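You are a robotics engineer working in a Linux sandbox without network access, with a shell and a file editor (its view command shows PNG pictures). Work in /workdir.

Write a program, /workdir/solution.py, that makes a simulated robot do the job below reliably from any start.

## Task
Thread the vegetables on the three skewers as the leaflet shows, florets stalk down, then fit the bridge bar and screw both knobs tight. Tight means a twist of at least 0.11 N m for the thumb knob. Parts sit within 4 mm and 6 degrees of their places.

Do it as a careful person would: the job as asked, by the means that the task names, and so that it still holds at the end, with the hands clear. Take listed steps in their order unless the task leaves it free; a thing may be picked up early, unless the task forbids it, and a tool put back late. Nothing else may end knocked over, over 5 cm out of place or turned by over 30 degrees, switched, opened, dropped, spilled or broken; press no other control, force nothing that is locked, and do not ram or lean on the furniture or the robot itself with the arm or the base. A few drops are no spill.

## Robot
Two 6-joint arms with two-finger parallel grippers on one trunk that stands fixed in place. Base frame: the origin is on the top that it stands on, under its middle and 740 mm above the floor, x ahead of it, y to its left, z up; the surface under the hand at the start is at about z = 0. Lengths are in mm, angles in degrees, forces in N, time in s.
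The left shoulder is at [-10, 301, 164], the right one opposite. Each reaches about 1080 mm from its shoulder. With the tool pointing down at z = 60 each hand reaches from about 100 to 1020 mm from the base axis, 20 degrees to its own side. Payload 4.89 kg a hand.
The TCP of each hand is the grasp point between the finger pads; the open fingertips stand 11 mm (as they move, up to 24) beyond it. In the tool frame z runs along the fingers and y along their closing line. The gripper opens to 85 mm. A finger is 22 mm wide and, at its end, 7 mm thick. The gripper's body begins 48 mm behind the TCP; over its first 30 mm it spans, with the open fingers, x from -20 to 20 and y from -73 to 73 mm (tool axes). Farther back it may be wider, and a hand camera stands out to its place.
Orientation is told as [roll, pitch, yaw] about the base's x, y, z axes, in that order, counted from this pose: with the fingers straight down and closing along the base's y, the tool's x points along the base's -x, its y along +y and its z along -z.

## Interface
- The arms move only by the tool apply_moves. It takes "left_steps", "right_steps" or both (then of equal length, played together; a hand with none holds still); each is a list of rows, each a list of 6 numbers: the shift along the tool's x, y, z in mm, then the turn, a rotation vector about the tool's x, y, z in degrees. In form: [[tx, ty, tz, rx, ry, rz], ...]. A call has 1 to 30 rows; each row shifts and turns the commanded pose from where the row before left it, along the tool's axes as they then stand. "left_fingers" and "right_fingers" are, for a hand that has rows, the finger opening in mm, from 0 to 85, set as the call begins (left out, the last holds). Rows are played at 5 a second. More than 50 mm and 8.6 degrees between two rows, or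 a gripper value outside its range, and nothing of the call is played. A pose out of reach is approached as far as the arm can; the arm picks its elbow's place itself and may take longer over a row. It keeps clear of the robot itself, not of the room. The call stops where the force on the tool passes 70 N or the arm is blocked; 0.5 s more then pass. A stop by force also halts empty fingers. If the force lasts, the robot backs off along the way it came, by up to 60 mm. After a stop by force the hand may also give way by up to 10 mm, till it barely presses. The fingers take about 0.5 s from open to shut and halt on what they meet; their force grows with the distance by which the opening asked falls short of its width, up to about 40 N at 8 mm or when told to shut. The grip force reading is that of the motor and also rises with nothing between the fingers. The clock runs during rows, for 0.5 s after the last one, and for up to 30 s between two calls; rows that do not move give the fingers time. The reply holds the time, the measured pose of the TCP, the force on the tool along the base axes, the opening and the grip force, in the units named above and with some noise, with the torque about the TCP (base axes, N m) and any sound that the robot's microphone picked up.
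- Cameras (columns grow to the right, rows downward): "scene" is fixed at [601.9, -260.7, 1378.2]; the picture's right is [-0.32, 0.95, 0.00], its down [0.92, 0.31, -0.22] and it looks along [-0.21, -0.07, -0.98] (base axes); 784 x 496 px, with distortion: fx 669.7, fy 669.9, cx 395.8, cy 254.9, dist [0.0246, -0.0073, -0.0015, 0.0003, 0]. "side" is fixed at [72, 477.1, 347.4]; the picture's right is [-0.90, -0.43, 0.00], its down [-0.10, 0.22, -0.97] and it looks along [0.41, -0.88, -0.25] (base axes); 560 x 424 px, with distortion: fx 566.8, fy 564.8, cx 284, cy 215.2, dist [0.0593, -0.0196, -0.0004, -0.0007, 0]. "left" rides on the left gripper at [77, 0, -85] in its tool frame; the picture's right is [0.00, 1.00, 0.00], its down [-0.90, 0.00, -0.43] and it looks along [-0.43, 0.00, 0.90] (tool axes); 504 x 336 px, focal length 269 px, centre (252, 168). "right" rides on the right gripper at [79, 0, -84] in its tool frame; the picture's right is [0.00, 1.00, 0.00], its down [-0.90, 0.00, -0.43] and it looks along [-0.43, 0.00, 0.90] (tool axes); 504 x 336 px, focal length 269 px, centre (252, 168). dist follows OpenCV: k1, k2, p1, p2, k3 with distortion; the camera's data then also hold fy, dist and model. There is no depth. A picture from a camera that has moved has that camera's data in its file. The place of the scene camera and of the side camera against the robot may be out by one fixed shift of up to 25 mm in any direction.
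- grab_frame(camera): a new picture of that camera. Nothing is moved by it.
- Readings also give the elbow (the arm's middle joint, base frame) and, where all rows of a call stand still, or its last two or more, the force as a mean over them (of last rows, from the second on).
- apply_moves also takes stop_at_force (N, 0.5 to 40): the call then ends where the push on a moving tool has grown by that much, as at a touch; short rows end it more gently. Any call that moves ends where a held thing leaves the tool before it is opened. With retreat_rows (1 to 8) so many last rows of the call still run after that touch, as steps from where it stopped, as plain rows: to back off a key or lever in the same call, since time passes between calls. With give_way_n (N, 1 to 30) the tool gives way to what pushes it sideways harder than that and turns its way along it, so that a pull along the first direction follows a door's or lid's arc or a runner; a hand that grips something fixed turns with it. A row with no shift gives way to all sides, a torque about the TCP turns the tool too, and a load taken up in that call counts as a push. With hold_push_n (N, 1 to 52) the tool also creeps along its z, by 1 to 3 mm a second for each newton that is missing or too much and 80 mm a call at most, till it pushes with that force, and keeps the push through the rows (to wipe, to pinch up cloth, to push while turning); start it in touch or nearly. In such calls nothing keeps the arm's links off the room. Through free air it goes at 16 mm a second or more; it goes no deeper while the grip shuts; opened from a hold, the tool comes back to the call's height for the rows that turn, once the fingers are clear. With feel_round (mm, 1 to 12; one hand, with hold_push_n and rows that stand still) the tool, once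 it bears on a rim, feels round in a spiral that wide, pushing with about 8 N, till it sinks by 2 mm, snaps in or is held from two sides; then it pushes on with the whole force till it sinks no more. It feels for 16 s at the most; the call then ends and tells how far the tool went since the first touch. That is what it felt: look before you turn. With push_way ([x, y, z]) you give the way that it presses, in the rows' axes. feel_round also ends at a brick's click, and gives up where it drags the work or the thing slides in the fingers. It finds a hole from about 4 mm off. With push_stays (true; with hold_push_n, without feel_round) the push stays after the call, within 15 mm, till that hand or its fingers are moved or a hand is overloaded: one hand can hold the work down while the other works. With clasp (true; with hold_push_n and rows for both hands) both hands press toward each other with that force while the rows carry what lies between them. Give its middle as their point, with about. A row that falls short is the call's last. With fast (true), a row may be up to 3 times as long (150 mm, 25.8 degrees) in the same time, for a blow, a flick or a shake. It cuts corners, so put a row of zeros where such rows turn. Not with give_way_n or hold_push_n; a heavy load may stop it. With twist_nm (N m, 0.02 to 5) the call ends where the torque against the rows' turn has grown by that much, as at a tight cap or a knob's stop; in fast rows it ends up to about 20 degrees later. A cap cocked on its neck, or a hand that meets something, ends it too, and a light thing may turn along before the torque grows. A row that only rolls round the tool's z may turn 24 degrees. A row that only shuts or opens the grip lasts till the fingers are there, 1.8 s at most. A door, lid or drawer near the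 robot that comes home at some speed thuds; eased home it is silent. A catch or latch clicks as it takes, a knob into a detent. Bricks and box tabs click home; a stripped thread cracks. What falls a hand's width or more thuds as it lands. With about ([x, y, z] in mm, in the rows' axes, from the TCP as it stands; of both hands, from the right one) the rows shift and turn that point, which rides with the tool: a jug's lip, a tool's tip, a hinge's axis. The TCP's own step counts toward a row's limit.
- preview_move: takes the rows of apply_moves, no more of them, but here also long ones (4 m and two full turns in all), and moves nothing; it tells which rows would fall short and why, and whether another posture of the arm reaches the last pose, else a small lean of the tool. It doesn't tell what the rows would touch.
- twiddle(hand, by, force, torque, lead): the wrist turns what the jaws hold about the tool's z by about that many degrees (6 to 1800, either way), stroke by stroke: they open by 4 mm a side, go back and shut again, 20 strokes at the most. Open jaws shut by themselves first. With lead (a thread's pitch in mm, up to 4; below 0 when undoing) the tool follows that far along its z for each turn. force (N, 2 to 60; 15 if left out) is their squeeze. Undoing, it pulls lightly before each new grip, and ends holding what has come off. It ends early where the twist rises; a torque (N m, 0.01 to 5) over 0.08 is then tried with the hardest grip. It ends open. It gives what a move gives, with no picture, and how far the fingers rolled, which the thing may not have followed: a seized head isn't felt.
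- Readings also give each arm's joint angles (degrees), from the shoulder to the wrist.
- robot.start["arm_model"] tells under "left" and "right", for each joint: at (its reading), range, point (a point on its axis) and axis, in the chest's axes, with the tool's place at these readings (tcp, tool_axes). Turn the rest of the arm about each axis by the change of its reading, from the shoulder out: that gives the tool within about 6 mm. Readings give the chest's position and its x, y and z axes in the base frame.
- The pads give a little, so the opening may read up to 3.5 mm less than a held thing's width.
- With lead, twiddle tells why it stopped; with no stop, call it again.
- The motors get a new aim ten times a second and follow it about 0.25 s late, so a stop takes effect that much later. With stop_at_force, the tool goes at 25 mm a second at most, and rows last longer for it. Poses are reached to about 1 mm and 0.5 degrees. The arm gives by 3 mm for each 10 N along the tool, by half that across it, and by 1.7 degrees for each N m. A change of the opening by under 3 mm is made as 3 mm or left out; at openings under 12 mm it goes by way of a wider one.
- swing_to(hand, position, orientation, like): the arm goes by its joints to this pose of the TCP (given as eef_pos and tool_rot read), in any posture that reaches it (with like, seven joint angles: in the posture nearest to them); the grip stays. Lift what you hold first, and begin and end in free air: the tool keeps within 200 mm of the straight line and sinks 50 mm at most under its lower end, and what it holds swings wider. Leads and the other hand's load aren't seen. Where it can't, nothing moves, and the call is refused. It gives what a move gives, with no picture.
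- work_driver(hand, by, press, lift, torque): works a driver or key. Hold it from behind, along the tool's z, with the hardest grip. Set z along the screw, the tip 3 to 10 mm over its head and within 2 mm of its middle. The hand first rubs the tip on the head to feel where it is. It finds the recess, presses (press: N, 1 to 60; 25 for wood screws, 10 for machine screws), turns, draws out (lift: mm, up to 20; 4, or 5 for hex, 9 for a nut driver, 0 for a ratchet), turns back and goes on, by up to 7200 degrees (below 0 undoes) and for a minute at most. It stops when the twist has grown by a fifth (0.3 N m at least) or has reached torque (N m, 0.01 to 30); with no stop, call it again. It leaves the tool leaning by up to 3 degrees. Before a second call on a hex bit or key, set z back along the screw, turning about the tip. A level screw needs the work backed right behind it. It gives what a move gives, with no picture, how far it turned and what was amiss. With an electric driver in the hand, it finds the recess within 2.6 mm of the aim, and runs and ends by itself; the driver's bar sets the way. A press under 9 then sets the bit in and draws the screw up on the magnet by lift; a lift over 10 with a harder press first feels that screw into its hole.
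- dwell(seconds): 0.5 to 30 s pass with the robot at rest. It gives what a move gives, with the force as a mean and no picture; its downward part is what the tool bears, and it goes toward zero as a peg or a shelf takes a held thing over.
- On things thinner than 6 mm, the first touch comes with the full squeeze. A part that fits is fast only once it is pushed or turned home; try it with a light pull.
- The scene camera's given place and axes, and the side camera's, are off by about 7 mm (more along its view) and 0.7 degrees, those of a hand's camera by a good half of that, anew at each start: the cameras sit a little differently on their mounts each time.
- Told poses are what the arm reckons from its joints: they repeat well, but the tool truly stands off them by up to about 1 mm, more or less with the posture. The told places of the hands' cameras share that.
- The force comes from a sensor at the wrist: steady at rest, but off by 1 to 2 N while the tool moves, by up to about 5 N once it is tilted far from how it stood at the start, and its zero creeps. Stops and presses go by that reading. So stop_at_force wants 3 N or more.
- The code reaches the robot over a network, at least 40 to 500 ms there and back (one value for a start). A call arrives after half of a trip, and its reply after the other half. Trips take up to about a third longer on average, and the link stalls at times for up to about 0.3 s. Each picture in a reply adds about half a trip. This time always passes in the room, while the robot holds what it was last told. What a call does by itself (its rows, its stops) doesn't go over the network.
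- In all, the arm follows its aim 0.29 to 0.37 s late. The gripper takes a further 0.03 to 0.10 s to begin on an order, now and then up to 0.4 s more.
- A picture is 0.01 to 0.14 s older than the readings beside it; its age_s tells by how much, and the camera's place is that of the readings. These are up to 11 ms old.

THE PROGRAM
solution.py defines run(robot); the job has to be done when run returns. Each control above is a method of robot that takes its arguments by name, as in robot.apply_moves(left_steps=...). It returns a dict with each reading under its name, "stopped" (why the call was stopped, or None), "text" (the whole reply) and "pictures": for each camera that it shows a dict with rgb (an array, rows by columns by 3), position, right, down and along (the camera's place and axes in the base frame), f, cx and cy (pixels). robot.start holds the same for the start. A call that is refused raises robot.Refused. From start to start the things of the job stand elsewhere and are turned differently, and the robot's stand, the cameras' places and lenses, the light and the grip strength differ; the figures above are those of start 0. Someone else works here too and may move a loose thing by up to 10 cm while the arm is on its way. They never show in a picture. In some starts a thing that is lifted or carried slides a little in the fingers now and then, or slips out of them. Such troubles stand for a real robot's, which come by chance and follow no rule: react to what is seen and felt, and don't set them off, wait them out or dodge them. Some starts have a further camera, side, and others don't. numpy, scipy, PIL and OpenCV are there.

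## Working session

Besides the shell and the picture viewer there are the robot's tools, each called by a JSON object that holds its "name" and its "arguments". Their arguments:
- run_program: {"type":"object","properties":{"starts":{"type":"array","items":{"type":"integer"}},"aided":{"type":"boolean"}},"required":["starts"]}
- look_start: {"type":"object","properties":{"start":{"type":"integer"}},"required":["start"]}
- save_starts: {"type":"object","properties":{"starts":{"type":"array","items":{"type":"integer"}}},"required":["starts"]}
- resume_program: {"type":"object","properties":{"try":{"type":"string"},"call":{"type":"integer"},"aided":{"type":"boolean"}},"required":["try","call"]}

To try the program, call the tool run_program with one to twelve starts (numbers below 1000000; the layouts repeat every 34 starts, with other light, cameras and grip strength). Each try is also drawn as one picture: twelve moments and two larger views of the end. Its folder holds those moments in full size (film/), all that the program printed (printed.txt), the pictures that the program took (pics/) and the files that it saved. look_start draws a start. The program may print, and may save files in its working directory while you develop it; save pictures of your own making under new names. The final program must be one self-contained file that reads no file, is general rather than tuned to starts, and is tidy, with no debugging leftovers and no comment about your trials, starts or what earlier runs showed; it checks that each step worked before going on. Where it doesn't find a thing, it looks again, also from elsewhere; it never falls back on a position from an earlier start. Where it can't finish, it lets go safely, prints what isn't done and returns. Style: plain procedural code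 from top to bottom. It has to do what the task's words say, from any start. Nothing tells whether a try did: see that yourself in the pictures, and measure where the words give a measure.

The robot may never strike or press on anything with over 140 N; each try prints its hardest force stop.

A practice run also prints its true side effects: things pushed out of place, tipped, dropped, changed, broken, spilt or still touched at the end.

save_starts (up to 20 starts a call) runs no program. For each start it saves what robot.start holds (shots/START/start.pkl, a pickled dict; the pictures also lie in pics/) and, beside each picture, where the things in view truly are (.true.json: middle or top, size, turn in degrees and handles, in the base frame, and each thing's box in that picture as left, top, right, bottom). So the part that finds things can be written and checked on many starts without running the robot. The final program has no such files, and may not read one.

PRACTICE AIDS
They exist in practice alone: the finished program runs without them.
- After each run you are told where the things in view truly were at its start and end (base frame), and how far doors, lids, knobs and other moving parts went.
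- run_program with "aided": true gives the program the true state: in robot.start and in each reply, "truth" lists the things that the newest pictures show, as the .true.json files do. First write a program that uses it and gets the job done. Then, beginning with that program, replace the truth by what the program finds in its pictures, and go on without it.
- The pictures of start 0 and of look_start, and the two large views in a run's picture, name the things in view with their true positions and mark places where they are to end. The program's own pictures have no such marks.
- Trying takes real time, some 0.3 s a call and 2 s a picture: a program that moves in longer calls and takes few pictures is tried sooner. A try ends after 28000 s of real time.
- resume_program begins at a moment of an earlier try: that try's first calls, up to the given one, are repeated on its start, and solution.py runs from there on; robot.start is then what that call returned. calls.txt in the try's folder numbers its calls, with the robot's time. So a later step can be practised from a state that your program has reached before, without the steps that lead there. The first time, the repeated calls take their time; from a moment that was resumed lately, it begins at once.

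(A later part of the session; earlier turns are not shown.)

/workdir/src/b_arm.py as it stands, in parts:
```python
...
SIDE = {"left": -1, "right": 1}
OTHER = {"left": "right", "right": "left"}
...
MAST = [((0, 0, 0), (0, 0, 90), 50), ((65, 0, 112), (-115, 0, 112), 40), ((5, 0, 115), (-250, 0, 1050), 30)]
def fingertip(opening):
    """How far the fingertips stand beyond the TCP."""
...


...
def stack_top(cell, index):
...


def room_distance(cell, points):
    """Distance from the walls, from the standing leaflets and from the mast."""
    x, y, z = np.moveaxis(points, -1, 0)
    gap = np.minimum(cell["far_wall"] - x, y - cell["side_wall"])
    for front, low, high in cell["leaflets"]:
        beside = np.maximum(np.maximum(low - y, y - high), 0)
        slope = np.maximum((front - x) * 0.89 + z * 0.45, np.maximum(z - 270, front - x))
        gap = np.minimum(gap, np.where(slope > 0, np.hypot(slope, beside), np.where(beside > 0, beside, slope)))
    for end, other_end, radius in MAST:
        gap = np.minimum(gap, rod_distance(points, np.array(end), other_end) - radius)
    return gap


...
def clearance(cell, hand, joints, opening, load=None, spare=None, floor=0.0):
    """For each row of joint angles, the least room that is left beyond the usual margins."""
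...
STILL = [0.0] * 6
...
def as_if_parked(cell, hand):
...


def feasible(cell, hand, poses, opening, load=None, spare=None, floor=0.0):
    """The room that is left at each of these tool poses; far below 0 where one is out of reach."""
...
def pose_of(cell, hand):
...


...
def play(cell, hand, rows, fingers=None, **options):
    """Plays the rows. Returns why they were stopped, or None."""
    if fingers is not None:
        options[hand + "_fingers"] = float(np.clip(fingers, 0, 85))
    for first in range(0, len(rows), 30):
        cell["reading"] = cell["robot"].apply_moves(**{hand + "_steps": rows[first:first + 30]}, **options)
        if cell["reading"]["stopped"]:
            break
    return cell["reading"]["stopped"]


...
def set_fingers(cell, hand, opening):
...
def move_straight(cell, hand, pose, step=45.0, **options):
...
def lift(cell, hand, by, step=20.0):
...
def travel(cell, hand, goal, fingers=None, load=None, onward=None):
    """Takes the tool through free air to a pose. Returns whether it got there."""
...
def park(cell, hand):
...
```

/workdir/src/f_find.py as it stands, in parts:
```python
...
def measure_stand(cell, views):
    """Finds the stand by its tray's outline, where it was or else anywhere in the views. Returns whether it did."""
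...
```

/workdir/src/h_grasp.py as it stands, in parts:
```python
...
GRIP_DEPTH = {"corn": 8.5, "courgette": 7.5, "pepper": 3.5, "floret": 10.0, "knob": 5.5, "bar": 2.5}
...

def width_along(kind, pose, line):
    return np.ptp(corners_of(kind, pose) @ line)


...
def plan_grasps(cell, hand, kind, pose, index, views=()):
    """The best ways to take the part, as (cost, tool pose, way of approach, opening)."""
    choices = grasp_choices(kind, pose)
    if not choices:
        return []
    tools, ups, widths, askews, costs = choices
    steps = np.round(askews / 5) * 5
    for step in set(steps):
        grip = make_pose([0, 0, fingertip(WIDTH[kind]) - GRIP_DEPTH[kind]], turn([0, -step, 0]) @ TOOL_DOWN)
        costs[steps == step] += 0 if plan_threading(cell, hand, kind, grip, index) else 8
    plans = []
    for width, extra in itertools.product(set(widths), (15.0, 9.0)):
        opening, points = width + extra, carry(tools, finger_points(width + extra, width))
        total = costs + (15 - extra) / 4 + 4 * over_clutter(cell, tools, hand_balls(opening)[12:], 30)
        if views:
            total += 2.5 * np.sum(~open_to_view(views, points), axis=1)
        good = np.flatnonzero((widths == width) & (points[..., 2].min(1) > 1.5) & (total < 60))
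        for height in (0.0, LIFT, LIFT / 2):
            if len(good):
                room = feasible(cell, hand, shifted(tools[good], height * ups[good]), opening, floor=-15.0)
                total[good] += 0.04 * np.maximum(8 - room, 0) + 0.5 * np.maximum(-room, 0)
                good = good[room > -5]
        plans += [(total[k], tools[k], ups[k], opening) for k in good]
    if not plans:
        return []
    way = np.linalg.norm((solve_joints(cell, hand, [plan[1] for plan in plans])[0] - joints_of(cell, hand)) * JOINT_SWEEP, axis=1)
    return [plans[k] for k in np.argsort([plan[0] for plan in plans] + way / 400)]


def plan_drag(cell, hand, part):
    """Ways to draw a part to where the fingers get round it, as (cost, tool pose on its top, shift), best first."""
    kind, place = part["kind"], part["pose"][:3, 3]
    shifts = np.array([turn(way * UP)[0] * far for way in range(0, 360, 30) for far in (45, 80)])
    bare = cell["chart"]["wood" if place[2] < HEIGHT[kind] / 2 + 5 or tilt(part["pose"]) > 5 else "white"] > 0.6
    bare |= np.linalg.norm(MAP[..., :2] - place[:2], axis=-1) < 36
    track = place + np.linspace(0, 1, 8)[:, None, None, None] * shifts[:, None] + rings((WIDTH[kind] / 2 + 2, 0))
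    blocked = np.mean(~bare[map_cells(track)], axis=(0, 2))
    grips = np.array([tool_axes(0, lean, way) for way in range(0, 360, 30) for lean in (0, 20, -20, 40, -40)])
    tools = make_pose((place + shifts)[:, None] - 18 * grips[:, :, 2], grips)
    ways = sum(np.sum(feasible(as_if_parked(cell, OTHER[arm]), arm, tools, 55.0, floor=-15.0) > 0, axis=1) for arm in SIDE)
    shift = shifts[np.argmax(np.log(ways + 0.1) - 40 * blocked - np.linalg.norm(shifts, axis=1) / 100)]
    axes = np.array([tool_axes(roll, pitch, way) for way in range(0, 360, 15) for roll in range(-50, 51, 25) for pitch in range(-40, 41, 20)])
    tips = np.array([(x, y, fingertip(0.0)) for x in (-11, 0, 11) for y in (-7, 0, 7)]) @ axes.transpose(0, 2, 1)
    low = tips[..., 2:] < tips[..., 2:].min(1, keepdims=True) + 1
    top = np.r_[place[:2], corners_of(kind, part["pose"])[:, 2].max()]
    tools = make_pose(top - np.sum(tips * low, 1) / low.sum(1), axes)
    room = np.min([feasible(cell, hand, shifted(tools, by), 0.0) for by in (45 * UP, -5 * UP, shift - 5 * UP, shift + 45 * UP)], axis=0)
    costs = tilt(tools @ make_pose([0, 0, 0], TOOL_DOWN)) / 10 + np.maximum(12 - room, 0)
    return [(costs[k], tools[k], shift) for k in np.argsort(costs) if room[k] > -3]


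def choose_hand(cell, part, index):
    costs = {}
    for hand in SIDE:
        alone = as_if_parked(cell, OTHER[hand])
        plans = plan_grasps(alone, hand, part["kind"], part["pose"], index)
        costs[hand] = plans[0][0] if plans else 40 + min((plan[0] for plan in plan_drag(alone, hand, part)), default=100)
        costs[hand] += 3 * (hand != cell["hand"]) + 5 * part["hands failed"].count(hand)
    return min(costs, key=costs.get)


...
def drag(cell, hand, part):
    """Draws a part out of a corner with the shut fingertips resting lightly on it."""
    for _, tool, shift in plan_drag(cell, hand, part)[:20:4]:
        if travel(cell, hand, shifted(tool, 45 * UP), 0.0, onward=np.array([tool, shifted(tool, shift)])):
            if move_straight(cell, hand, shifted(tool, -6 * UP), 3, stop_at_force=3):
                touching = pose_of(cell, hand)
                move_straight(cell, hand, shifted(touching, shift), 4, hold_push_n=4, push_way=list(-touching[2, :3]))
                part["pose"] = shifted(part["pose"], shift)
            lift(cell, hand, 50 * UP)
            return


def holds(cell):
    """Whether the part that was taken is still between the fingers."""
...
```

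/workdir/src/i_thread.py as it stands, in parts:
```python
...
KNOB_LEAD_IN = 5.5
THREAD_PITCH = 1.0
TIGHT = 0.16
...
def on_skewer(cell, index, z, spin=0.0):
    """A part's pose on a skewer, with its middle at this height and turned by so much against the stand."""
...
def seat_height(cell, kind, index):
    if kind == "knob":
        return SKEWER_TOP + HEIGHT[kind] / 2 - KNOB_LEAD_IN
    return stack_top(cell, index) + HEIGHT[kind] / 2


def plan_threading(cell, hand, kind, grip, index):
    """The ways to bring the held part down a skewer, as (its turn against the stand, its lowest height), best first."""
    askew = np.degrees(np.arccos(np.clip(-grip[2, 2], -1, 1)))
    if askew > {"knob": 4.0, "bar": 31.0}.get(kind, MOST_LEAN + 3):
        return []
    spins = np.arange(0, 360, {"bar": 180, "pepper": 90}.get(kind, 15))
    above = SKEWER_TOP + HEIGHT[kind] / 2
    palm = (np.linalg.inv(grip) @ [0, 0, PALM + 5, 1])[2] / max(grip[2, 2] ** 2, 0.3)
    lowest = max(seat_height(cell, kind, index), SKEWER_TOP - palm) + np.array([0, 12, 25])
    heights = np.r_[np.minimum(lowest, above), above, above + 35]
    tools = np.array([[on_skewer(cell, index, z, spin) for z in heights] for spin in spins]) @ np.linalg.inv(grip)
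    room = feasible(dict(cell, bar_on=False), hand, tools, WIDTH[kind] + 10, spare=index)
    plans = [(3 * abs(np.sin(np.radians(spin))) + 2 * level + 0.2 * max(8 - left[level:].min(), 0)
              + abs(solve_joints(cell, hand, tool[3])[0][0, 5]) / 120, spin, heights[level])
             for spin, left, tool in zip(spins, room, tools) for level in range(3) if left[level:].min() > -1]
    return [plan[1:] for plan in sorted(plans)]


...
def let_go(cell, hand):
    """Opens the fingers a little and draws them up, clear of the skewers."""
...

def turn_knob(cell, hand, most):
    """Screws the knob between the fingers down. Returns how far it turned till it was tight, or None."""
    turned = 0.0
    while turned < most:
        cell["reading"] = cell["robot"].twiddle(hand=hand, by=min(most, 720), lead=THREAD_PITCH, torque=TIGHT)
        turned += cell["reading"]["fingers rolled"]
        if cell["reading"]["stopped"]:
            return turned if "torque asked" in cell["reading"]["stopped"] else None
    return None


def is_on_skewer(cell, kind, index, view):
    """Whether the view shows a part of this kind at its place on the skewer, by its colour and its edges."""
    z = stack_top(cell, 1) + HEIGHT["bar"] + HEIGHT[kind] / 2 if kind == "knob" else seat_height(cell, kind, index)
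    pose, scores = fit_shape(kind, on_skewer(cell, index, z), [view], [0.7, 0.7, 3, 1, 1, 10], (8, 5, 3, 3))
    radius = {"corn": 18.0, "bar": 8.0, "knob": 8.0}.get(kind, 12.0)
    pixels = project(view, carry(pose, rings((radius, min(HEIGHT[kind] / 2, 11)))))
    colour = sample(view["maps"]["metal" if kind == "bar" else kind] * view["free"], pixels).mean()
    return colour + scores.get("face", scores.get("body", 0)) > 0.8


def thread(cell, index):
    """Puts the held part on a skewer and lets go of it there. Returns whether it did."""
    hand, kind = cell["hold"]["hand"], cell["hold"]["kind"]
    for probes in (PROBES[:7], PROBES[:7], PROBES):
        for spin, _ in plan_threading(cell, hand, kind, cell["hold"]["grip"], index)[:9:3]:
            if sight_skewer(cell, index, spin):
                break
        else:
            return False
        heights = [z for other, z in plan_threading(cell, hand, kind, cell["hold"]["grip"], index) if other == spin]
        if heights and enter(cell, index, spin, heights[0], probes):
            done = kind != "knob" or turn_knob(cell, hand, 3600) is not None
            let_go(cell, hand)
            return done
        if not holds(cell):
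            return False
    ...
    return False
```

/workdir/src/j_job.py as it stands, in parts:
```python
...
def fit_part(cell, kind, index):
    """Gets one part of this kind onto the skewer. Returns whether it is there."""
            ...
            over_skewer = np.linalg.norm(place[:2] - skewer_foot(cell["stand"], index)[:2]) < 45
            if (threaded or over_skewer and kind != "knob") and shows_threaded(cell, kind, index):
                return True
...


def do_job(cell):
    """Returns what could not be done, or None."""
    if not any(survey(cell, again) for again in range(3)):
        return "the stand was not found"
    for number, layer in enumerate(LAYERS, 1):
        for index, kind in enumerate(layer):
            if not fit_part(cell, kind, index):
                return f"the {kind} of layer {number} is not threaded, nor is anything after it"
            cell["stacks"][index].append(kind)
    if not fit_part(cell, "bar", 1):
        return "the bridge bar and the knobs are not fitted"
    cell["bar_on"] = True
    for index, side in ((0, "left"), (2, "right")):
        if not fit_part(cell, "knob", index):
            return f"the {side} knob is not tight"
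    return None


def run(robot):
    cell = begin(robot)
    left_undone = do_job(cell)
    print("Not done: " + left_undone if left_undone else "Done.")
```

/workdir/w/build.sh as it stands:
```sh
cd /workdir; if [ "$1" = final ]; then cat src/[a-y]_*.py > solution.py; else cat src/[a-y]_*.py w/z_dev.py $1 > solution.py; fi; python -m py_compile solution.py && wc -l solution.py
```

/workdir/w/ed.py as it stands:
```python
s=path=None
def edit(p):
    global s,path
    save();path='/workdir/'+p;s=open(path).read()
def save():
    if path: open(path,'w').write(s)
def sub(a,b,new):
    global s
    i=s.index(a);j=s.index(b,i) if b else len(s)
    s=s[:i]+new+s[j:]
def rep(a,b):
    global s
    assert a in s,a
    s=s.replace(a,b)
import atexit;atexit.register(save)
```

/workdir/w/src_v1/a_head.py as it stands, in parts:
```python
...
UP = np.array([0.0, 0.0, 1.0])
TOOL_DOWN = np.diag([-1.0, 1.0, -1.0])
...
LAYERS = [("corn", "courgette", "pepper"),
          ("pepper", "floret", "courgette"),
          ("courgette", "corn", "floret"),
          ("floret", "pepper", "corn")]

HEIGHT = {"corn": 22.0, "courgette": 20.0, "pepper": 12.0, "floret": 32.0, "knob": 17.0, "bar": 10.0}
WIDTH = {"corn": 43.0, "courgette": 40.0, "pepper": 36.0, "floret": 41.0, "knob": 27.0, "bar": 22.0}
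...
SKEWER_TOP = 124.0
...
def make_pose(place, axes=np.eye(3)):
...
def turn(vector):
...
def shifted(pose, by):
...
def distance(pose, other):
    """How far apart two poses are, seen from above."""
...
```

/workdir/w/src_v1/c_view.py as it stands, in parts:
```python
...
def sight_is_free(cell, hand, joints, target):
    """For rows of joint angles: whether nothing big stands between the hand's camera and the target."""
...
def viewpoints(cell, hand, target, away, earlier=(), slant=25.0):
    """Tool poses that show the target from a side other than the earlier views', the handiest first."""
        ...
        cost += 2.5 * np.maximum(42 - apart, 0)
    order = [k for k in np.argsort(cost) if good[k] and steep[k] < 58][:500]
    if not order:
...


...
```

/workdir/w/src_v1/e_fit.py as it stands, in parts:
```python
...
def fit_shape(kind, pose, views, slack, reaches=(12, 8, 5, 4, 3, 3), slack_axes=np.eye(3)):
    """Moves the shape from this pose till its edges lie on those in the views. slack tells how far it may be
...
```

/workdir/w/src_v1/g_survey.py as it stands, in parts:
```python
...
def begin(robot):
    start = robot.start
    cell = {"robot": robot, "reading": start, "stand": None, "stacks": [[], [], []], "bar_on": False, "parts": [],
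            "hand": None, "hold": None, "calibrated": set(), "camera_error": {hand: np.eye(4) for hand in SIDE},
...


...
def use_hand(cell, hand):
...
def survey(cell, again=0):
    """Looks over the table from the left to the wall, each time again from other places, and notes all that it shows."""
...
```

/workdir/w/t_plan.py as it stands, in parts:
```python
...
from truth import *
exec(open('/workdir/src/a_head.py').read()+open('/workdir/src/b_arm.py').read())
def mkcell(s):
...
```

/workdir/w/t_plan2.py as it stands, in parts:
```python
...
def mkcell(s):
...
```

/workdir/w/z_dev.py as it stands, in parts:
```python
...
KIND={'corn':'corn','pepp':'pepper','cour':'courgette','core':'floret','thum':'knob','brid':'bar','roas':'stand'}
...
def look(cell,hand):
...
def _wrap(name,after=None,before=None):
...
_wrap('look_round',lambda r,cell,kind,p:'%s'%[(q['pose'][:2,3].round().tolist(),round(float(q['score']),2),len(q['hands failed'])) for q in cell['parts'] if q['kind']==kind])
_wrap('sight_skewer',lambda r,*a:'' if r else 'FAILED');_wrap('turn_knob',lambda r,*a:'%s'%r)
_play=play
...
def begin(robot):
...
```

```bash
cd /workdir/w; python - <<'EOF'
from ed import *
edit('src/a_head.py')
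rep('HEIGHT = {','SKEWERS = ("left", "middle", "right")\n\nHEIGHT = {')
edit('src/b_arm.py')
rep('''        cell["reading"] = cell["robot"].apply_moves(**{hand + "_steps": rows[first:first + 30]}, **options)
''','''        try:
            cell["reading"] = cell["robot"].apply_moves(**{hand + "_steps": rows[first:first + 30]}, **options)
        except cell["robot"].Refused as refusal:
            return str(refusal)
''')
edit('src/g_survey.py')
rep('"bar_on": False, "parts": [],','"bar_on": False, "tight": [], "parts": [],')
edit('src/h_grasp.py')
rep('def width_along','''def plain_grip(kind, askew=0.0):
    """A part's pose in the tool frame when it is taken as usual."""
    return make_pose([0, 0, fingertip(WIDTH[kind]) - GRIP_DEPTH[kind]], turn([0, -askew, 0]) @ TOOL_DOWN)


def width_along''')
rep('''        grip = make_pose([0, 0, fingertip(WIDTH[kind]) - GRIP_DEPTH[kind]], turn([0, -step, 0]) @ TOOL_DOWN)
        costs[steps == step] += 0 if plan_threading(cell, hand, kind, grip, index) else 8
''','''        costs[steps == step] += 0 if plan_threading(cell, hand, kind, plain_grip(kind, step), index) else 8
''')
edit('src/i_thread.py')
rep('''    if kind == "knob":
        return SKEWER_TOP + HEIGHT[kind] / 2 - KNOB_LEAD_IN
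    return stack_top(cell, index) + HEIGHT[kind] / 2
''','''    """The height of the part's middle when it is home."""
    return stack_top(cell, index) + HEIGHT["bar"] * (kind == "knob") + HEIGHT[kind] / 2
''')
rep('''    lowest = max(seat_height(cell, kind, index), SKEWER_TOP - palm) + np.array([0, 12, 25])
''','''    lowest = max(seat_height(cell, kind, index), SKEWER_TOP - palm) + np.array([0, 12, 25]) * (kind != "knob")
''')
rep('''    z = stack_top(cell, 1) + HEIGHT["bar"] + HEIGHT[kind] / 2 if kind == "knob" else seat_height(cell, kind, index)
    pose, scores = fit_shape(kind, on_skewer(cell, index, z), [view],''','''    pose, scores = fit_shape(kind, on_skewer(cell, index, seat_height(cell, kind, index)), [view],''')
sub('def turn_knob','def is_on_skewer','''def turn_knob(cell, hand):
    """Screws the knob between the fingers down. Returns whether the twist rose to that of a tight knob."""
    for _ in range(5):
        try:
            cell["reading"] = cell["robot"].twiddle(hand=hand, by=720, lead=THREAD_PITCH, torque=TIGHT)
        except cell["robot"].Refused:
            return False
        if cell["reading"]["stopped"]:
            return "torque asked" in cell["reading"]["stopped"]
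    return False


def try_knob(cell, index):
    """Takes hold of a knob on its skewer and tightens it as need be. Returns whether it is tight."""
    grip, z = plain_grip("knob"), seat_height(cell, "knob", index)
    for hand in (cell["hand"], OTHER[cell["hand"]]):
        for spin, _ in plan_threading(as_if_parked(cell, OTHER[hand]), hand, "knob", grip, index)[:9:3]:
            above = on_skewer(cell, index, z + 50, spin) @ np.linalg.inv(grip)
            if use_hand(cell, hand) and travel(cell, hand, above, 45) and measure_stand(cell, [look(cell, hand)]):
                tool = on_skewer(cell, index, z + 0.5, spin) @ np.linalg.inv(grip)
                blocked = move_straight(cell, hand, shifted(tool, 30 * UP)) or move_straight(cell, hand, tool, 4, stop_at_force=5)
                tight = not blocked and turn_knob(cell, hand)
                let_go(cell, hand)
                if tight:
                    return True
    return False


''')
rep('''            done = kind != "knob" or turn_knob(cell, hand, 3600) is not None
            let_go(cell, hand)
            return done
''','''            if kind == "knob":
                turn_knob(cell, hand)
            let_go(cell, hand)
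            return True
''')
edit('src/j_job.py')
rep('''(threaded or over_skewer and kind != "knob") and''','''(threaded or over_skewer) and''')
sub('def do_job',None,'''def do_job(cell):
    """Goes through the leaflet's steps, and stops at the first that fails."""
    if not any(survey(cell, again) for again in range(3)):
        return
    for layer in LAYERS:
        for index, kind in enumerate(layer):
            if not fit_part(cell, kind, index):
                return
            cell["stacks"][index].append(kind)
    cell["bar_on"] = fit_part(cell, "bar", 1)
    if cell["bar_on"]:
        fitted = [index for index in (0, 2) if fit_part(cell, "knob", index)]
        cell["tight"] = [index for index in fitted if try_knob(cell, index)]


def stand_back(cell):
    """Sets down what a hand may still hold, and takes the hand away."""
    hand = cell["hand"]
    if holds(cell):
        tool = pose_of(cell, hand)
        move_straight(cell, hand, shifted(tool, -tool[2, 3] * UP), 5, stop_at_force=4)
        let_go(cell, hand)
    if hand:
        park(cell, hand)


def run(robot):
    cell = begin(robot)
    do_job(cell)
    stand_back(cell)
    undone = [f"{kind} in layer {number + 1} of the {SKEWERS[index]} skewer" for number, layer in enumerate(LAYERS)
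              for index, kind in enumerate(layer) if len(cell["stacks"][index]) <= number]
    undone += ["bridge bar"] * (not cell["bar_on"]) + [f"{SKEWERS[index]} knob" for index in (0, 2) if index not in cell["tight"]]
    print("Not done: " + ", ".join(undone) if undone else "Done: all threaded, the bar is on and both knobs are tight.")
''')
edit('w/z_dev.py')
rep("_wrap('turn_knob',lambda r,*a:'%s'%r)","_wrap('turn_knob',lambda r,*a:'%s'%r);_wrap('try_knob',lambda r,*a:'%s'%r);_wrap('shows_threaded')")
EOF
cat > x_torque.py <<'EOF'


_stand_back=stand_back
def stand_back(cell):
    if len(cell['tight'])==2:
        hand=cell['hand'];index=2;grip=plain_grip('knob');z=seat_height(cell,'knob',index)
        spin=plan_threading(cell,hand,'knob',grip,index)[0][0]
        tool=on_skewer(cell,index,z+.5,spin)@np.linalg.inv(grip)
        set_fingers(cell,hand,45);move_straight(cell,hand,shifted(tool,30*UP));move_straight(cell,hand,tool,4,stop_at_force=5)
        play(cell,hand,[STILL]*5,18)
        for sign,n in((1,10),(-1,12)):
          o=[]
          for k in range(n):
            play(cell,hand,[[0,0,0,0,0,2*sign]]+[STILL]*2);r=cell['reading'];o.append((r[hand+'_tool_rot'][2],r[hand+'_torque'][2]))
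            if abs(o[-1][1])>.4: break
          print('TORQUE',o);look(cell,hand);print([(t['name'][:5],t['centre'],t['yaw']) for t in TRUTH[0] or [] if t['name'][:4] in('thum','roas')])
        let_go(cell,hand)
    _stand_back(cell)
EOF
cat > t3.py <<'EOF'
from t_plan2 import *
for s,xy in((22,(546,-387)),(30,(603,-509)),(17,(596,-373)),(10,(655,-773))):
    cell,T=mkcell(s);p=min(cell['parts'],key=lambda p:np.linalg.norm(p['pose'][:2,3]-xy));k=p['kind'];cell['hand']='left'
    for h in SIDE:
        t=time.process_time();pl=plan_drag(cell,h,p);g=plan_grasps(cell,h,k,p['pose'],0)
        print(s,h,len(g),len(pl),pl and (round(pl[0][0],1),pl[0][1][:3,2],pl[0][1][:3,1],pl[0][2]),'%.1f'%(time.process_time()-t),len(viewpoints(cell,h,p['pose'][:3,3],185)))
    print(choose_hand(cell,p,0))
EOF
python t3.py; cd ..; sh w/build.sh w/x_torque.py
```

```text
22 left 0 51 (np.float64(2.5), array([ 0.42, -0.  , -0.91]), array([ 0.91, -0.  ,  0.42]), array([-69.28,  40.  ,   0.  ])) 1.0 127
22 right 0 47 (np.float64(2.5), array([ 0.3 , -0.3 , -0.91]), array([-0.64,  0.64, -0.42]), array([-69.28,  40.  ,   0.  ])) 1.2 25
left
30 left 0 0 [] 0.9 0
30 right 0 2 (np.float64(18.7), array([ 0.68, -0.41, -0.6 ]), array([-0.69, -0.09, -0.72]), array([-69.28, -40.  ,   0.  ])) 1.2 1
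right
17 left 0 4 (np.float64(13.0), array([ 0.77, -0.  , -0.64]), array([-0.64,  0.  , -0.77]), array([-69.28, -40.  ,   0.  ])) 0.9 15
17 right 0 0 [] 1.1 2
left
10 left 0 0 [] 0.9 0
10 right 0 0 [] 1.2 4
left
1583 solution.py
```

```bash
cd /workdir/w; python - <<'EOF'
from ed import *
edit('src/b_arm.py')
sub('''        beside = np.maximum(np.maximum(low - y, y - high), 0)''','''    for end, other_end, radius in MAST:''','''        beside = np.maximum(low - y, y - high)
        before = np.maximum((front - x) * 0.89 + z * 0.45, np.maximum(z - 270, front - x))
        under = np.minimum(np.minimum(-before - 10, z - 6), beside + 45)
        gap = np.minimum(gap, np.hypot(np.maximum(np.maximum(before, under), 0), np.maximum(beside, 0)))
''')
edit('src/c_view.py')
sub('    order = [k for k in np.argsort(cost)',None,'''    order = np.array([k for k in np.argsort(cost) if good[k] and steep[k] < 58], int)
    for first in range(0, len(order), 400):
        some = order[first:first + 400]
        good = (clearance(cell, hand, joints[some], 85.0, floor=52.0) > 5) & sight_is_free(cell, hand, joints[some], target)
        if good.any():
            return poses[some][good]
    return poses[:0]


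def look_at(cell, hand, target, away, earlier=(), slant=25.0, fingers=85.0, load=None):
    """Takes a picture of the target from about so far away, or from farther where there is no room."""
    for farther in (0, 60, 140):
        for pose in viewpoints(cell, hand, target, away + farther, earlier, slant)[:32:8]:
            if travel(cell, hand, pose, fingers, load):
                return look(cell, hand)
    return None


''')
edit('src/h_grasp.py')
rep('''    shift = shifts[np.argmax(np.log(ways + 0.1) - 40 * blocked - np.linalg.norm(shifts, axis=1) / 100)]
''','''    worth = np.log(ways + 0.1) - 40 * blocked - np.linalg.norm(shifts, axis=1) / 100
''')
sub('''    room = np.min([feasible(cell, hand, shifted(tools, by), 0.0)''','def choose_hand','''    room = np.min([feasible(cell, hand, shifted(tools, by * UP), 0.0) for by in (30, -5)], axis=0)
    tools, room, plans = tools[room > -4], room[room > -4], []
    for k in np.argsort(-worth)[:4 if len(tools) else 0]:
        left = np.min([room] + [feasible(cell, hand, shifted(tools, by), 0.0) for by in (shifts[k] / 2, shifts[k], shifts[k] + 30 * UP)], axis=0)
        costs = 4 * (worth.max() - worth[k]) + 8 * (1 + tools[:, 2, 2]) + np.maximum(12 - left, 0)
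        plans += [(cost, tool, shifts[k]) for cost, tool in zip(costs[left > -4], tools[left > -4])]
    return sorted(plans, key=lambda plan: plan[0])


''')
rep("shifted(tool, 45 * UP), 0.0, onward","shifted(tool, 30 * UP), 0.0, onward")
rep("lift(cell, hand, 50 * UP)","lift(cell, hand, 32 * UP)")
EOF
python t3.py;  cd ..; sh w/build.sh w/x_torque.py
```

```text
22 left 0 208 (np.float64(0.7), array([ 0.42, -0.  , -0.91]), array([-0.91,  0.  , -0.42]), array([-69.28,  40.  ,   0.  ])) 0.9 100
22 right 0 192 (np.float64(0.7), array([ 0.3 , -0.3 , -0.91]), array([-0.64,  0.64, -0.42]), array([-69.28,  40.  ,   0.  ])) 1.2 18
left
30 left 0 0 [] 0.9 0
30 right 0 14 (np.float64(13.7), array([ 0.68, -0.41, -0.6 ]), array([-0.69, -0.09, -0.72]), array([-69.28, -40.  ,   0.  ])) 1.1 3
right
17 left 0 13 (np.float64(10.8), array([ 0.74,  0.2 , -0.64]), array([0.62, 0.17, 0.77]), array([-80.,  -0.,   0.])) 0.8 10
17 right 0 2 (np.float64(21.6), array([ 0.77, -0.22, -0.6 ]), array([-0.64, -0.26, -0.72]), array([-80.,  -0.,   0.])) 1.1 2
left
10 left 0 0 [] 0.9 0
10 right 0 1 (np.float64(19.0), array([ 0.74,  0.2 , -0.64]), array([0.62, 0.17, 0.77]), array([-22.5 , -38.97,   0.  ])) 1.1 5
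right
1592 solution.py
```

```bash
cd /workdir/w; cat > x_hard.py <<'EOF'


def do_job(cell):
    if not survey(cell,0): return
    T=[t for t in LOG['truth'] if KIND.get(t['name'][:4]) in('corn','pepper','courgette','floret')]
    seen={}
    for v in LOG['views']:
        for t in v.get('all') or []:
            if KIND.get(t['name'][:4]) in('corn','pepper','courgette','floret'): seen[tuple(t['centre'])]=t
    for t in T: seen[tuple(t['centre'])]=t
    hard=[t for t in seen.values() if t['tilt']>5 or t['centre'][0]>530 and t['centre'][1]<cell['stand'][1,3]-150]
    print([(t['name'],t['centre'],t['tilt']) for t in hard])
    global next_part
    for i,t in enumerate(hard[:3]):
        kind=KIND[t['name'][:4]];target=np.array(t['centre'],float)
        others=[p for p in cell['parts'] if p['kind']==kind and np.linalg.norm(p['pose'][:2,3]-target[:2])>30]
        print('candidates',[(p['pose'][:2,3],round(p['score'],2)) for p in cell['parts'] if p['kind']==kind])
        def next_part(cell,kind,searches):
            ps=[p for p in cell['parts'] if p['kind']==kind and len(p['hands failed'])<4 and all(distance(p['pose'],o['pose'])>25 for o in others)]
            if not ps: raise SystemExit('lost')
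            return max(ps,key=lambda p:p['score'])
        try:
            if fit_part(cell,kind,i): cell['stacks'][i].append(kind)
        except SystemExit as e: print(e)
EOF
cd ..; sh w/build.sh w/x_hard.py
```

```text
1598 solution.py
```

{"name": "run_program", "arguments": {"starts": [30,17,10], "aided": true}}

```text
start 30: the program ran to its end; ended at 715 s after 411 calls; force stops 0; side effects: none; picture: runs/015_start30/film.png
truly, at the start (base frame, mm): roasting stand middle [372.0, -226.0, 62.0], turned -89.0 degrees; corn cob round middle [164.0, -179.0, 11.0], turned -101.0 degrees; pepper square middle [550.0, -582.0, 6.0], turned 126.0 degrees; courgette round middle [375.0, 117.0, 10.0], turned 27.0 degrees; cored floret middle [371.0, -365.0, 17.0], turned -65.0 degrees; courgette round middle [236.0, 106.0, 10.0], turned -146.0 degrees; cored floret middle [479.0, -347.0, 16.0], turned -131.0 degrees; corn cob round middle [231.0, -188.0, 11.0], turned 2.0 degrees; pepper square middle [198.0, -273.0, 6.0], turned -166.0 degrees; pepper square middle [603.0, -509.0, 6.0], turned 89.0 degrees; courgette round middle [493.0, -162.0, 10.0], turned -72.0 degrees; cored floret middle [142.0, -500.0, 16.0], turned 112.0 degrees; corn cob round middle [136.0, -64.0, 11.0], turned -77.0 degrees; bridge bar middle [466.0, -218.0, 5.0], turned -84.0 degrees; thumb knob middle [259.0, -300.0, 9.0], turned -132.0 degrees; thumb knob middle [261.0, -237.0, 9.0], turned 84.0 degrees
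truly, at the end (base frame, mm): roasting stand middle [367.0, -227.0, 62.0], turned -90.0 degrees; corn cob round middle [164.0, -179.0, 11.0], turned -101.0 degrees; pepper square middle [368.0, -161.0, 22.0], turned -1.0 degrees; courgette round middle [375.0, 117.0, 10.0], turned 27.0 degrees; cored floret middle [366.0, -228.0, 32.0], turned -24.0 degrees; courgette round middle [236.0, 106.0, 10.0], turned -146.0 degrees; cored floret middle [479.0, -347.0, 16.0], turned -131.0 degrees; corn cob round middle [231.0, -188.0, 11.0], turned 2.0 degrees; pepper square middle [198.0, -273.0, 6.0], turned -166.0 degrees; pepper square middle [368.0, -302.0, 34.0], turned 180.0 degrees; courgette round middle [493.0, -162.0, 10.0], turned -72.0 degrees; cored floret middle [142.0, -500.0, 16.0], turned 112.0 degrees; corn cob round middle [136.0, -64.0, 11.0], turned -77.0 degrees; bridge bar middle [466.0, -218.0, 5.0], turned -84.0 degrees; thumb knob middle [259.0, -300.0, 9.0], turned -132.0 degrees; thumb knob middle [261.0, -237.0, 9.0], turned 84.0 degrees
w 0.0 18.2N F [2.3, 3.4, -0.9]
 563  493    measure_stand FAILED v60
 563  493   look_round [([581.0, -548.0], 0.97, 1), ([200.0, -273.0], 0.93, 0), ([359.0, 183.0], 0.88, 0)]
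 574  503    measure_part pepper [ 582.8 -544.1    6. ] tilt 0.0 yaw -90.7 score 0.80 v[61, 62] err [ 0.8  0.9 -0. ] true tilt 0 yaw 90.0
 598  522   take right FAILED [ 583.  -544.1    6. ] tilt 0.0 yaw -90.7 w 58.3 0.0N F [0.0, 1.6, -0.5]
 610  529    measure_stand FAILED v65
 610  529   look_round [([583.0, -544.0], 0.97, 2), ([200.0, -273.0], 0.93, 0), ([359.0, 183.0], 0.88, 0)]
 627  551    measure_part pepper [ 583.1 -545.7    6. ] tilt 0.0 yaw 5.1 score 0.90 v[66, 67] err [ 0.1  0.3 -0. ] true tilt 0 yaw 96.0
 643  564     STOP ['drag'] [ 575.6 -540.6   34.4] w 0.0 24.1N F [1.9, 3.0, 0.6] stopped in row 14 (right hand): the force on the tool changed by as much as was asked; the commanded pose now lies on the row's line, as far
 650  572    drag right to [ 513.8 -505.7    6. ]
 650  572   take right FAILED [ 513.8 -505.7    6. ] tilt 0.0 yaw 5.1 w 0.0 24.5N F [2.2, 2.3, -0.4]
 659  578    measure_stand [ 367.8 -226.1   -0. ] tilt 0.0 yaw -90.0 err [0.8 0.9 0. ] true tilt 0 yaw -90.0 v69
 659  578   look_round [([514.0, -506.0], 0.97, 3), ([200.0, -273.0], 0.93, 0), ([359.0, 183.0], 0.88, 0)]
 671  588    measure_part pepper [ 519.1 -507.5    6. ] tilt 0.0 yaw 95.0 score 0.74 v[70, 71] err [ 0.1  0.5 -0. ] true tilt 0 yaw 95.0
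 689  602   take right ok [ 3.8  0.  22.3] askew 30.3 w 34.8 7.1N F [1.2, 1.2, -0.4]
 693  606    measure_hold SLID [ 0.5  0.5 30. ] askew 29.6 err [-0.2  5.6 -5.2] true tilt 0 yaw -180.0
 693  606    measure_stand [ 368.2 -227.7   -0. ] tilt 0.0 yaw -91.0 err [ 1.2 -0.7  0. ] true tilt 0 yaw -90.0 v73
 706  619    down to [ 367.5 -294.4   38.9] w 34.8 6.8N F [1.1, -1.6, 1.2] 
 706  619   enter True spin 270 (-0.5,-0.7>0.5,0.2 F[1.5 1.  1.2])5.1
 710  623    is_on_skewer True v74 err [ -0.9   8.3 -12. ] true tilt 90 yaw 180.0
 710  623    is_on_skewer True v74 err [ -0.9   8.3 -12. ] true tilt 90 yaw 180.0
Not done: pepper in layer 2 of the left skewer, floret in layer 2 of the middle skewer, courgette in layer 2 of the right skewer, courgette in layer 3 of the left skewer, corn in layer 3 of the middle skewer, floret in layer 3 of the right skewer, floret in layer 4 of the left skewer, pepper in layer 4 of the middle skewer, corn in layer 4 of the right skewer, bridge bar, left knob, right knob
real 625 s cpu 79 s

start 17: the program ran to its end; ended at 104 s after 71 calls; force stops 0; side effects: none; picture: runs/015_start17/film.png
truly, at the start (base frame, mm): roasting stand middle [361.0, -141.0, 62.0], turned -87.0 degrees; corn cob round middle [229.0, -118.0, 11.0], turned -17.0 degrees; pepper square middle [206.0, -299.0, 6.0], turned 124.0 degrees; courgette round middle [337.0, 30.0, 18.0], turned -72.0 degrees; cored floret middle [596.0, -373.0, 16.0], turned -138.0 degrees; courgette round middle [156.0, 112.0, 10.0], turned -69.0 degrees; cored floret middle [373.0, -299.0, 24.0], turned -149.0 degrees; corn cob round middle [444.0, 48.0, 19.0], turned 174.0 degrees; pepper square middle [194.0, -193.0, 6.0], turned 73.0 degrees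; pepper square middle [378.0, -381.0, 14.0], turned 164.0 degrees; courgette round middle [445.0, 237.0, 10.0], turned 137.0 degrees; cored floret middle [406.0, -492.0, 16.0], turned -124.0 degrees; corn cob round middle [331.0, 140.0, 19.0], turned -85.0 degrees; bridge bar middle [468.0, -179.0, 5.0], turned -99.0 degrees; thumb knob middle [182.0, -29.0, 9.0], turned 98.0 degrees; thumb knob middle [269.0, -197.0, 9.0], turned 175.0 degrees
truly, at the end (base frame, mm): roasting stand middle [361.0, -141.0, 62.0], turned -87.0 degrees; corn cob round middle [229.0, -118.0, 11.0], turned -17.0 degrees; pepper square middle [206.0, -299.0, 6.0], turned 124.0 degrees; courgette round middle [337.0, 30.0, 18.0], turned -72.0 degrees; cored floret middle [359.0, -75.0, 32.0], turned 148.0 degrees; courgette round middle [156.0, 112.0, 10.0], turned -69.0 degrees; cored floret middle [373.0, -299.0, 24.0], turned -149.0 degrees; corn cob round middle [444.0, 48.0, 19.0], turned 174.0 degrees; pepper square middle [194.0, -193.0, 6.0], turned 73.0 degrees; pepper square middle [378.0, -381.0, 14.0], turned 164.0 degrees; courgette round middle [445.0, 237.0, 10.0], turned 137.0 degrees; cored floret middle [406.0, -492.0, 16.0], turned -124.0 degrees; corn cob round middle [331.0, 140.0, 19.0], turned -85.0 degrees; bridge bar middle [468.0, -179.0, 5.0], turned -99.0 degrees; thumb knob middle [182.0, -29.0, 9.0], turned 98.0 degrees; thumb knob middle [269.0, -197.0, 9.0], turned 175.0 degrees
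  47   35    measure_stand [ 361.5 -140.8   -0. ] tilt 0.0 yaw -87.5 err [0.5 0.2 0. ] true tilt 0 yaw -87.0 v15
  47   35   learn_camera left True [-0.5 -0.7  4.8] [0.41, 0.12, 0.16]
  47   35  survey True wall -540.0 leaflets [[525.0, -297.0, 126.0], [579.0, 366.0, 522.0]] parts {'corn': 3, 'courgette': 4, 'pepper': 4, 'floret': 4, 'knob': 8, 'bar': 8}
[('cored floret', [596.0, -373.0, 16.0], 0)]
candidates [(array([ 599., -375.]), np.float32(0.71)), (array([ 407., -495.]), np.float32(0.7)), (array([ 374., -300.]), np.float32(0.65)), (array([446., 240.]), np.float32(0.33))]
  47   35  === floret on 0
  58   44    measure_part floret [ 596.  -372.6   16. ] tilt 0.0 yaw -14.9 score 0.73 v[16, 17] err [-0.   0.4  0. ] true tilt 0 yaw -138.0
  71   55   take left ok [-4.9  0.  14.9] askew -29.9 w 38.4 14.4N F [-0.5, 0.9, -0.7]
  81   66    measure_hold [-4.9  0.3 15. ] askew -29.9 err [ 0.4  0.6 -0.4] true tilt 0 yaw 150.0
  81   66    measure_stand [ 361.7 -140.6    0. ] tilt 0.0 yaw -86.7 err [0.7 0.4 0. ] true tilt 0 yaw -87.0 v19
  95   79    down to [358.2 -74.9  53.5] w 38.4 14.8N F [0.6, -0.1, -0.6] 
  95   79   enter True spin 0 (-0.1,0.6>-0.3,-0.0 F[ 0.7  0.5 -0.3])8.8
  99   82    is_on_skewer True v20 err [-1.   0.3  0. ] true tilt 0 yaw 148.0
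  99   82    is_on_skewer True v20 err [-1.   0.3  0. ] true tilt 0 yaw 148.0
Not done: courgette in layer 1 of the middle skewer, pepper in layer 1 of the right skewer, pepper in layer 2 of the left skewer, floret in layer 2 of the middle skewer, courgette in layer 2 of the right skewer, courgette in layer 3 of the left skewer, corn in layer 3 of the middle skewer, floret in layer 3 of the right skewer, floret in layer 4 of the left skewer, pepper in layer 4 of the middle skewer, corn in layer 4 of the right skewer, bridge bar, left knob, right knob
real 84 s cpu 7 s

start 10: the program ran to its end; ended at 183 s after 107 calls; force stops 0; side effects: none; picture: runs/015_start10/film.png
truly, at the start (base frame, mm): roasting stand middle [385.0, -553.0, 62.0], turned 90.0 degrees; corn cob round middle [328.0, -392.0, 19.0], turned -132.0 degrees; pepper square middle [296.0, -727.0, 14.0], turned -90.0 degrees; courgette round middle [124.0, -262.0, 10.0], turned -150.0 degrees; cored floret middle [186.0, -495.0, 16.0], turned -92.0 degrees; courgette round middle [537.0, -170.0, 10.0], turned 97.0 degrees; cored floret middle [113.0, -785.0, 16.0], turned -115.0 degrees; corn cob round middle [257.0, -451.0, 11.0], turned -168.0 degrees; pepper square middle [655.0, -773.0, 6.0], turned -10.0 degrees; pepper square middle [291.0, -882.0, 6.0], turned -155.0 degrees; courgette round middle [316.0, -273.0, 18.0], turned 10.0 degrees; cored floret middle [186.0, -840.0, 16.0], turned 22.0 degrees; corn cob round middle [357.0, -187.0, 11.0], turned 132.0 degrees; bridge bar middle [471.0, -550.0, 5.0], turned -93.0 degrees; thumb knob middle [202.0, -608.0, 9.0], turned 66.0 degrees; thumb knob middle [256.0, -631.0, 9.0], turned -57.0 degrees
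truly, at the end (base frame, mm): roasting stand middle [385.0, -553.0, 62.0], turned 90.0 degrees; corn cob round middle [328.0, -392.0, 19.0], turned -132.0 degrees; pepper square middle [296.0, -727.0, 14.0], turned -90.0 degrees; courgette round middle [124.0, -262.0, 10.0], turned -150.0 degrees; cored floret middle [186.0, -495.0, 16.0], turned -92.0 degrees; courgette round middle [537.0, -170.0, 10.0], turned 97.0 degrees; cored floret middle [113.0, -785.0, 16.0], turned -115.0 degrees; corn cob round middle [257.0, -451.0, 11.0], turned -168.0 degrees; pepper square middle [386.0, -487.0, 22.0], turned 180.0 degrees; pepper square middle [291.0, -882.0, 6.0], turned -155.0 degrees; courgette round middle [316.0, -273.0, 18.0], turned 10.0 degrees; cored floret middle [186.0, -840.0, 16.0], turned 22.0 degrees; corn cob round middle [357.0, -187.0, 11.0], turned 132.0 degrees; bridge bar middle [471.0, -550.0, 5.0], turned -93.0 degrees; thumb knob middle [202.0, -608.0, 9.0], turned 66.0 degrees; thumb knob middle [256.0, -631.0, 9.0], turned -57.0 degrees
 -89.4 err [0.4 2.3 0. ] true tilt 0 yaw 90.0 v24
 133  124   look_round [([293.0, -879.0], 0.96, 0), ([296.0, -726.0], 0.94, 0), ([359.0, -114.0], 0.77, 0), ([482.0, -765.0], 0.97, 0)]
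 137  129    EXTRA ['examine'] [('head pan, tilt', [-55.6, 51.7])]
 142  132    EXTRA ['examine'] [('head pan, tilt', [-55.6, 51.7])]
 142  132    measure_part pepper [ 481.8 -763.3   14. ] tilt 0.0 yaw 90.5 score 0.92 v[25, 26] err [ 0.8  1.7 -0. ] true tilt 0 yaw -180.0
 149  140    EXTRA ['take'] [('head pan, tilt', [-55.6, 51.7])]
 153  142    EXTRA ['take'] [('head pan, tilt', [-55.6, 51.7])]
 154  143    EXTRA ['take'] [('head pan, tilt', [-55.6, 51.7])]
 156  145    EXTRA ['take'] [('head pan, tilt', [-55.6, 51.7])]
 158  147    EXTRA ['take'] [('head pan, tilt', [-55.6, 51.7])]
 158  147   take right ok [-0.2 -0.  20.6] askew 0.1 w 34.8 5.9N F [-0.6, -0.2, -0.2]
 161  150    EXTRA ['sight_skewer'] [('head pan, tilt', [-55.6, 51.7])]
 161  150    measure_hold [-0.8  0.4 20.6] askew 0.0 err [ 0.2  2.4 -0.3] true tilt 0 yaw -179.0
 161  150    measure_stand [ 386.7 -551.5   -0. ] tilt 0.0 yaw -89.7 err [1.7 1.5 0. ] true tilt 0 yaw 90.0 v28
 163  152    EXTRA ['enter'] [('head pan, tilt', [-55.6, 51.7])]
 165  154    EXTRA ['enter'] [('head pan, tilt', [-55.6, 51.7])]
 166  155    EXTRA ['enter'] [('head pan, tilt', [-55.6, 51.7])]
 169  158    EXTRA ['enter'] [('head pan, tilt', [-55.6, 51.7])]
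 173  162    down to [ 385.8 -486.    59.9] w 34.8 6.3N F [-1.1, 0.2, 0.8] 
 173  162    EXTRA ['enter'] [('head pan, tilt', [-55.6, 51.7])]
 173  162   enter True spin 180 (0.2,-0.3>0.4,-0.3 F[-0.1 -0.3  1. ])9.2
 174  163   EXTRA ['fit_part'] [('head pan, tilt', [-55.6, 51.7])]
 177  165   EXTRA ['fit_part'] [('head pan, tilt', [-55.6, 51.7])]
 177  165    is_on_skewer True v29 err [0.3 1.5 0. ] true tilt 0 yaw 180.0
 177  165    is_on_skewer True v29 err [0.3 1.5 0. ] true tilt 0 yaw 180.0
 183  169  EXTRA [] [('head pan, tilt', [-55.6, 51.7])]
Not done: courgette in layer 1 of the middle skewer, pepper in layer 1 of the right skewer, pepper in layer 2 of the left skewer, floret in layer 2 of the middle skewer, courgette in layer 2 of the right skewer, courgette in layer 3 of the left skewer, corn in layer 3 of the middle skewer, floret in layer 3 of the right skewer, floret in layer 4 of the left skewer, pepper in layer 4 of the middle skewer, corn in layer 4 of the right skewer, bridge bar, left knob, right knob
real 168 s cpu 46 s
```

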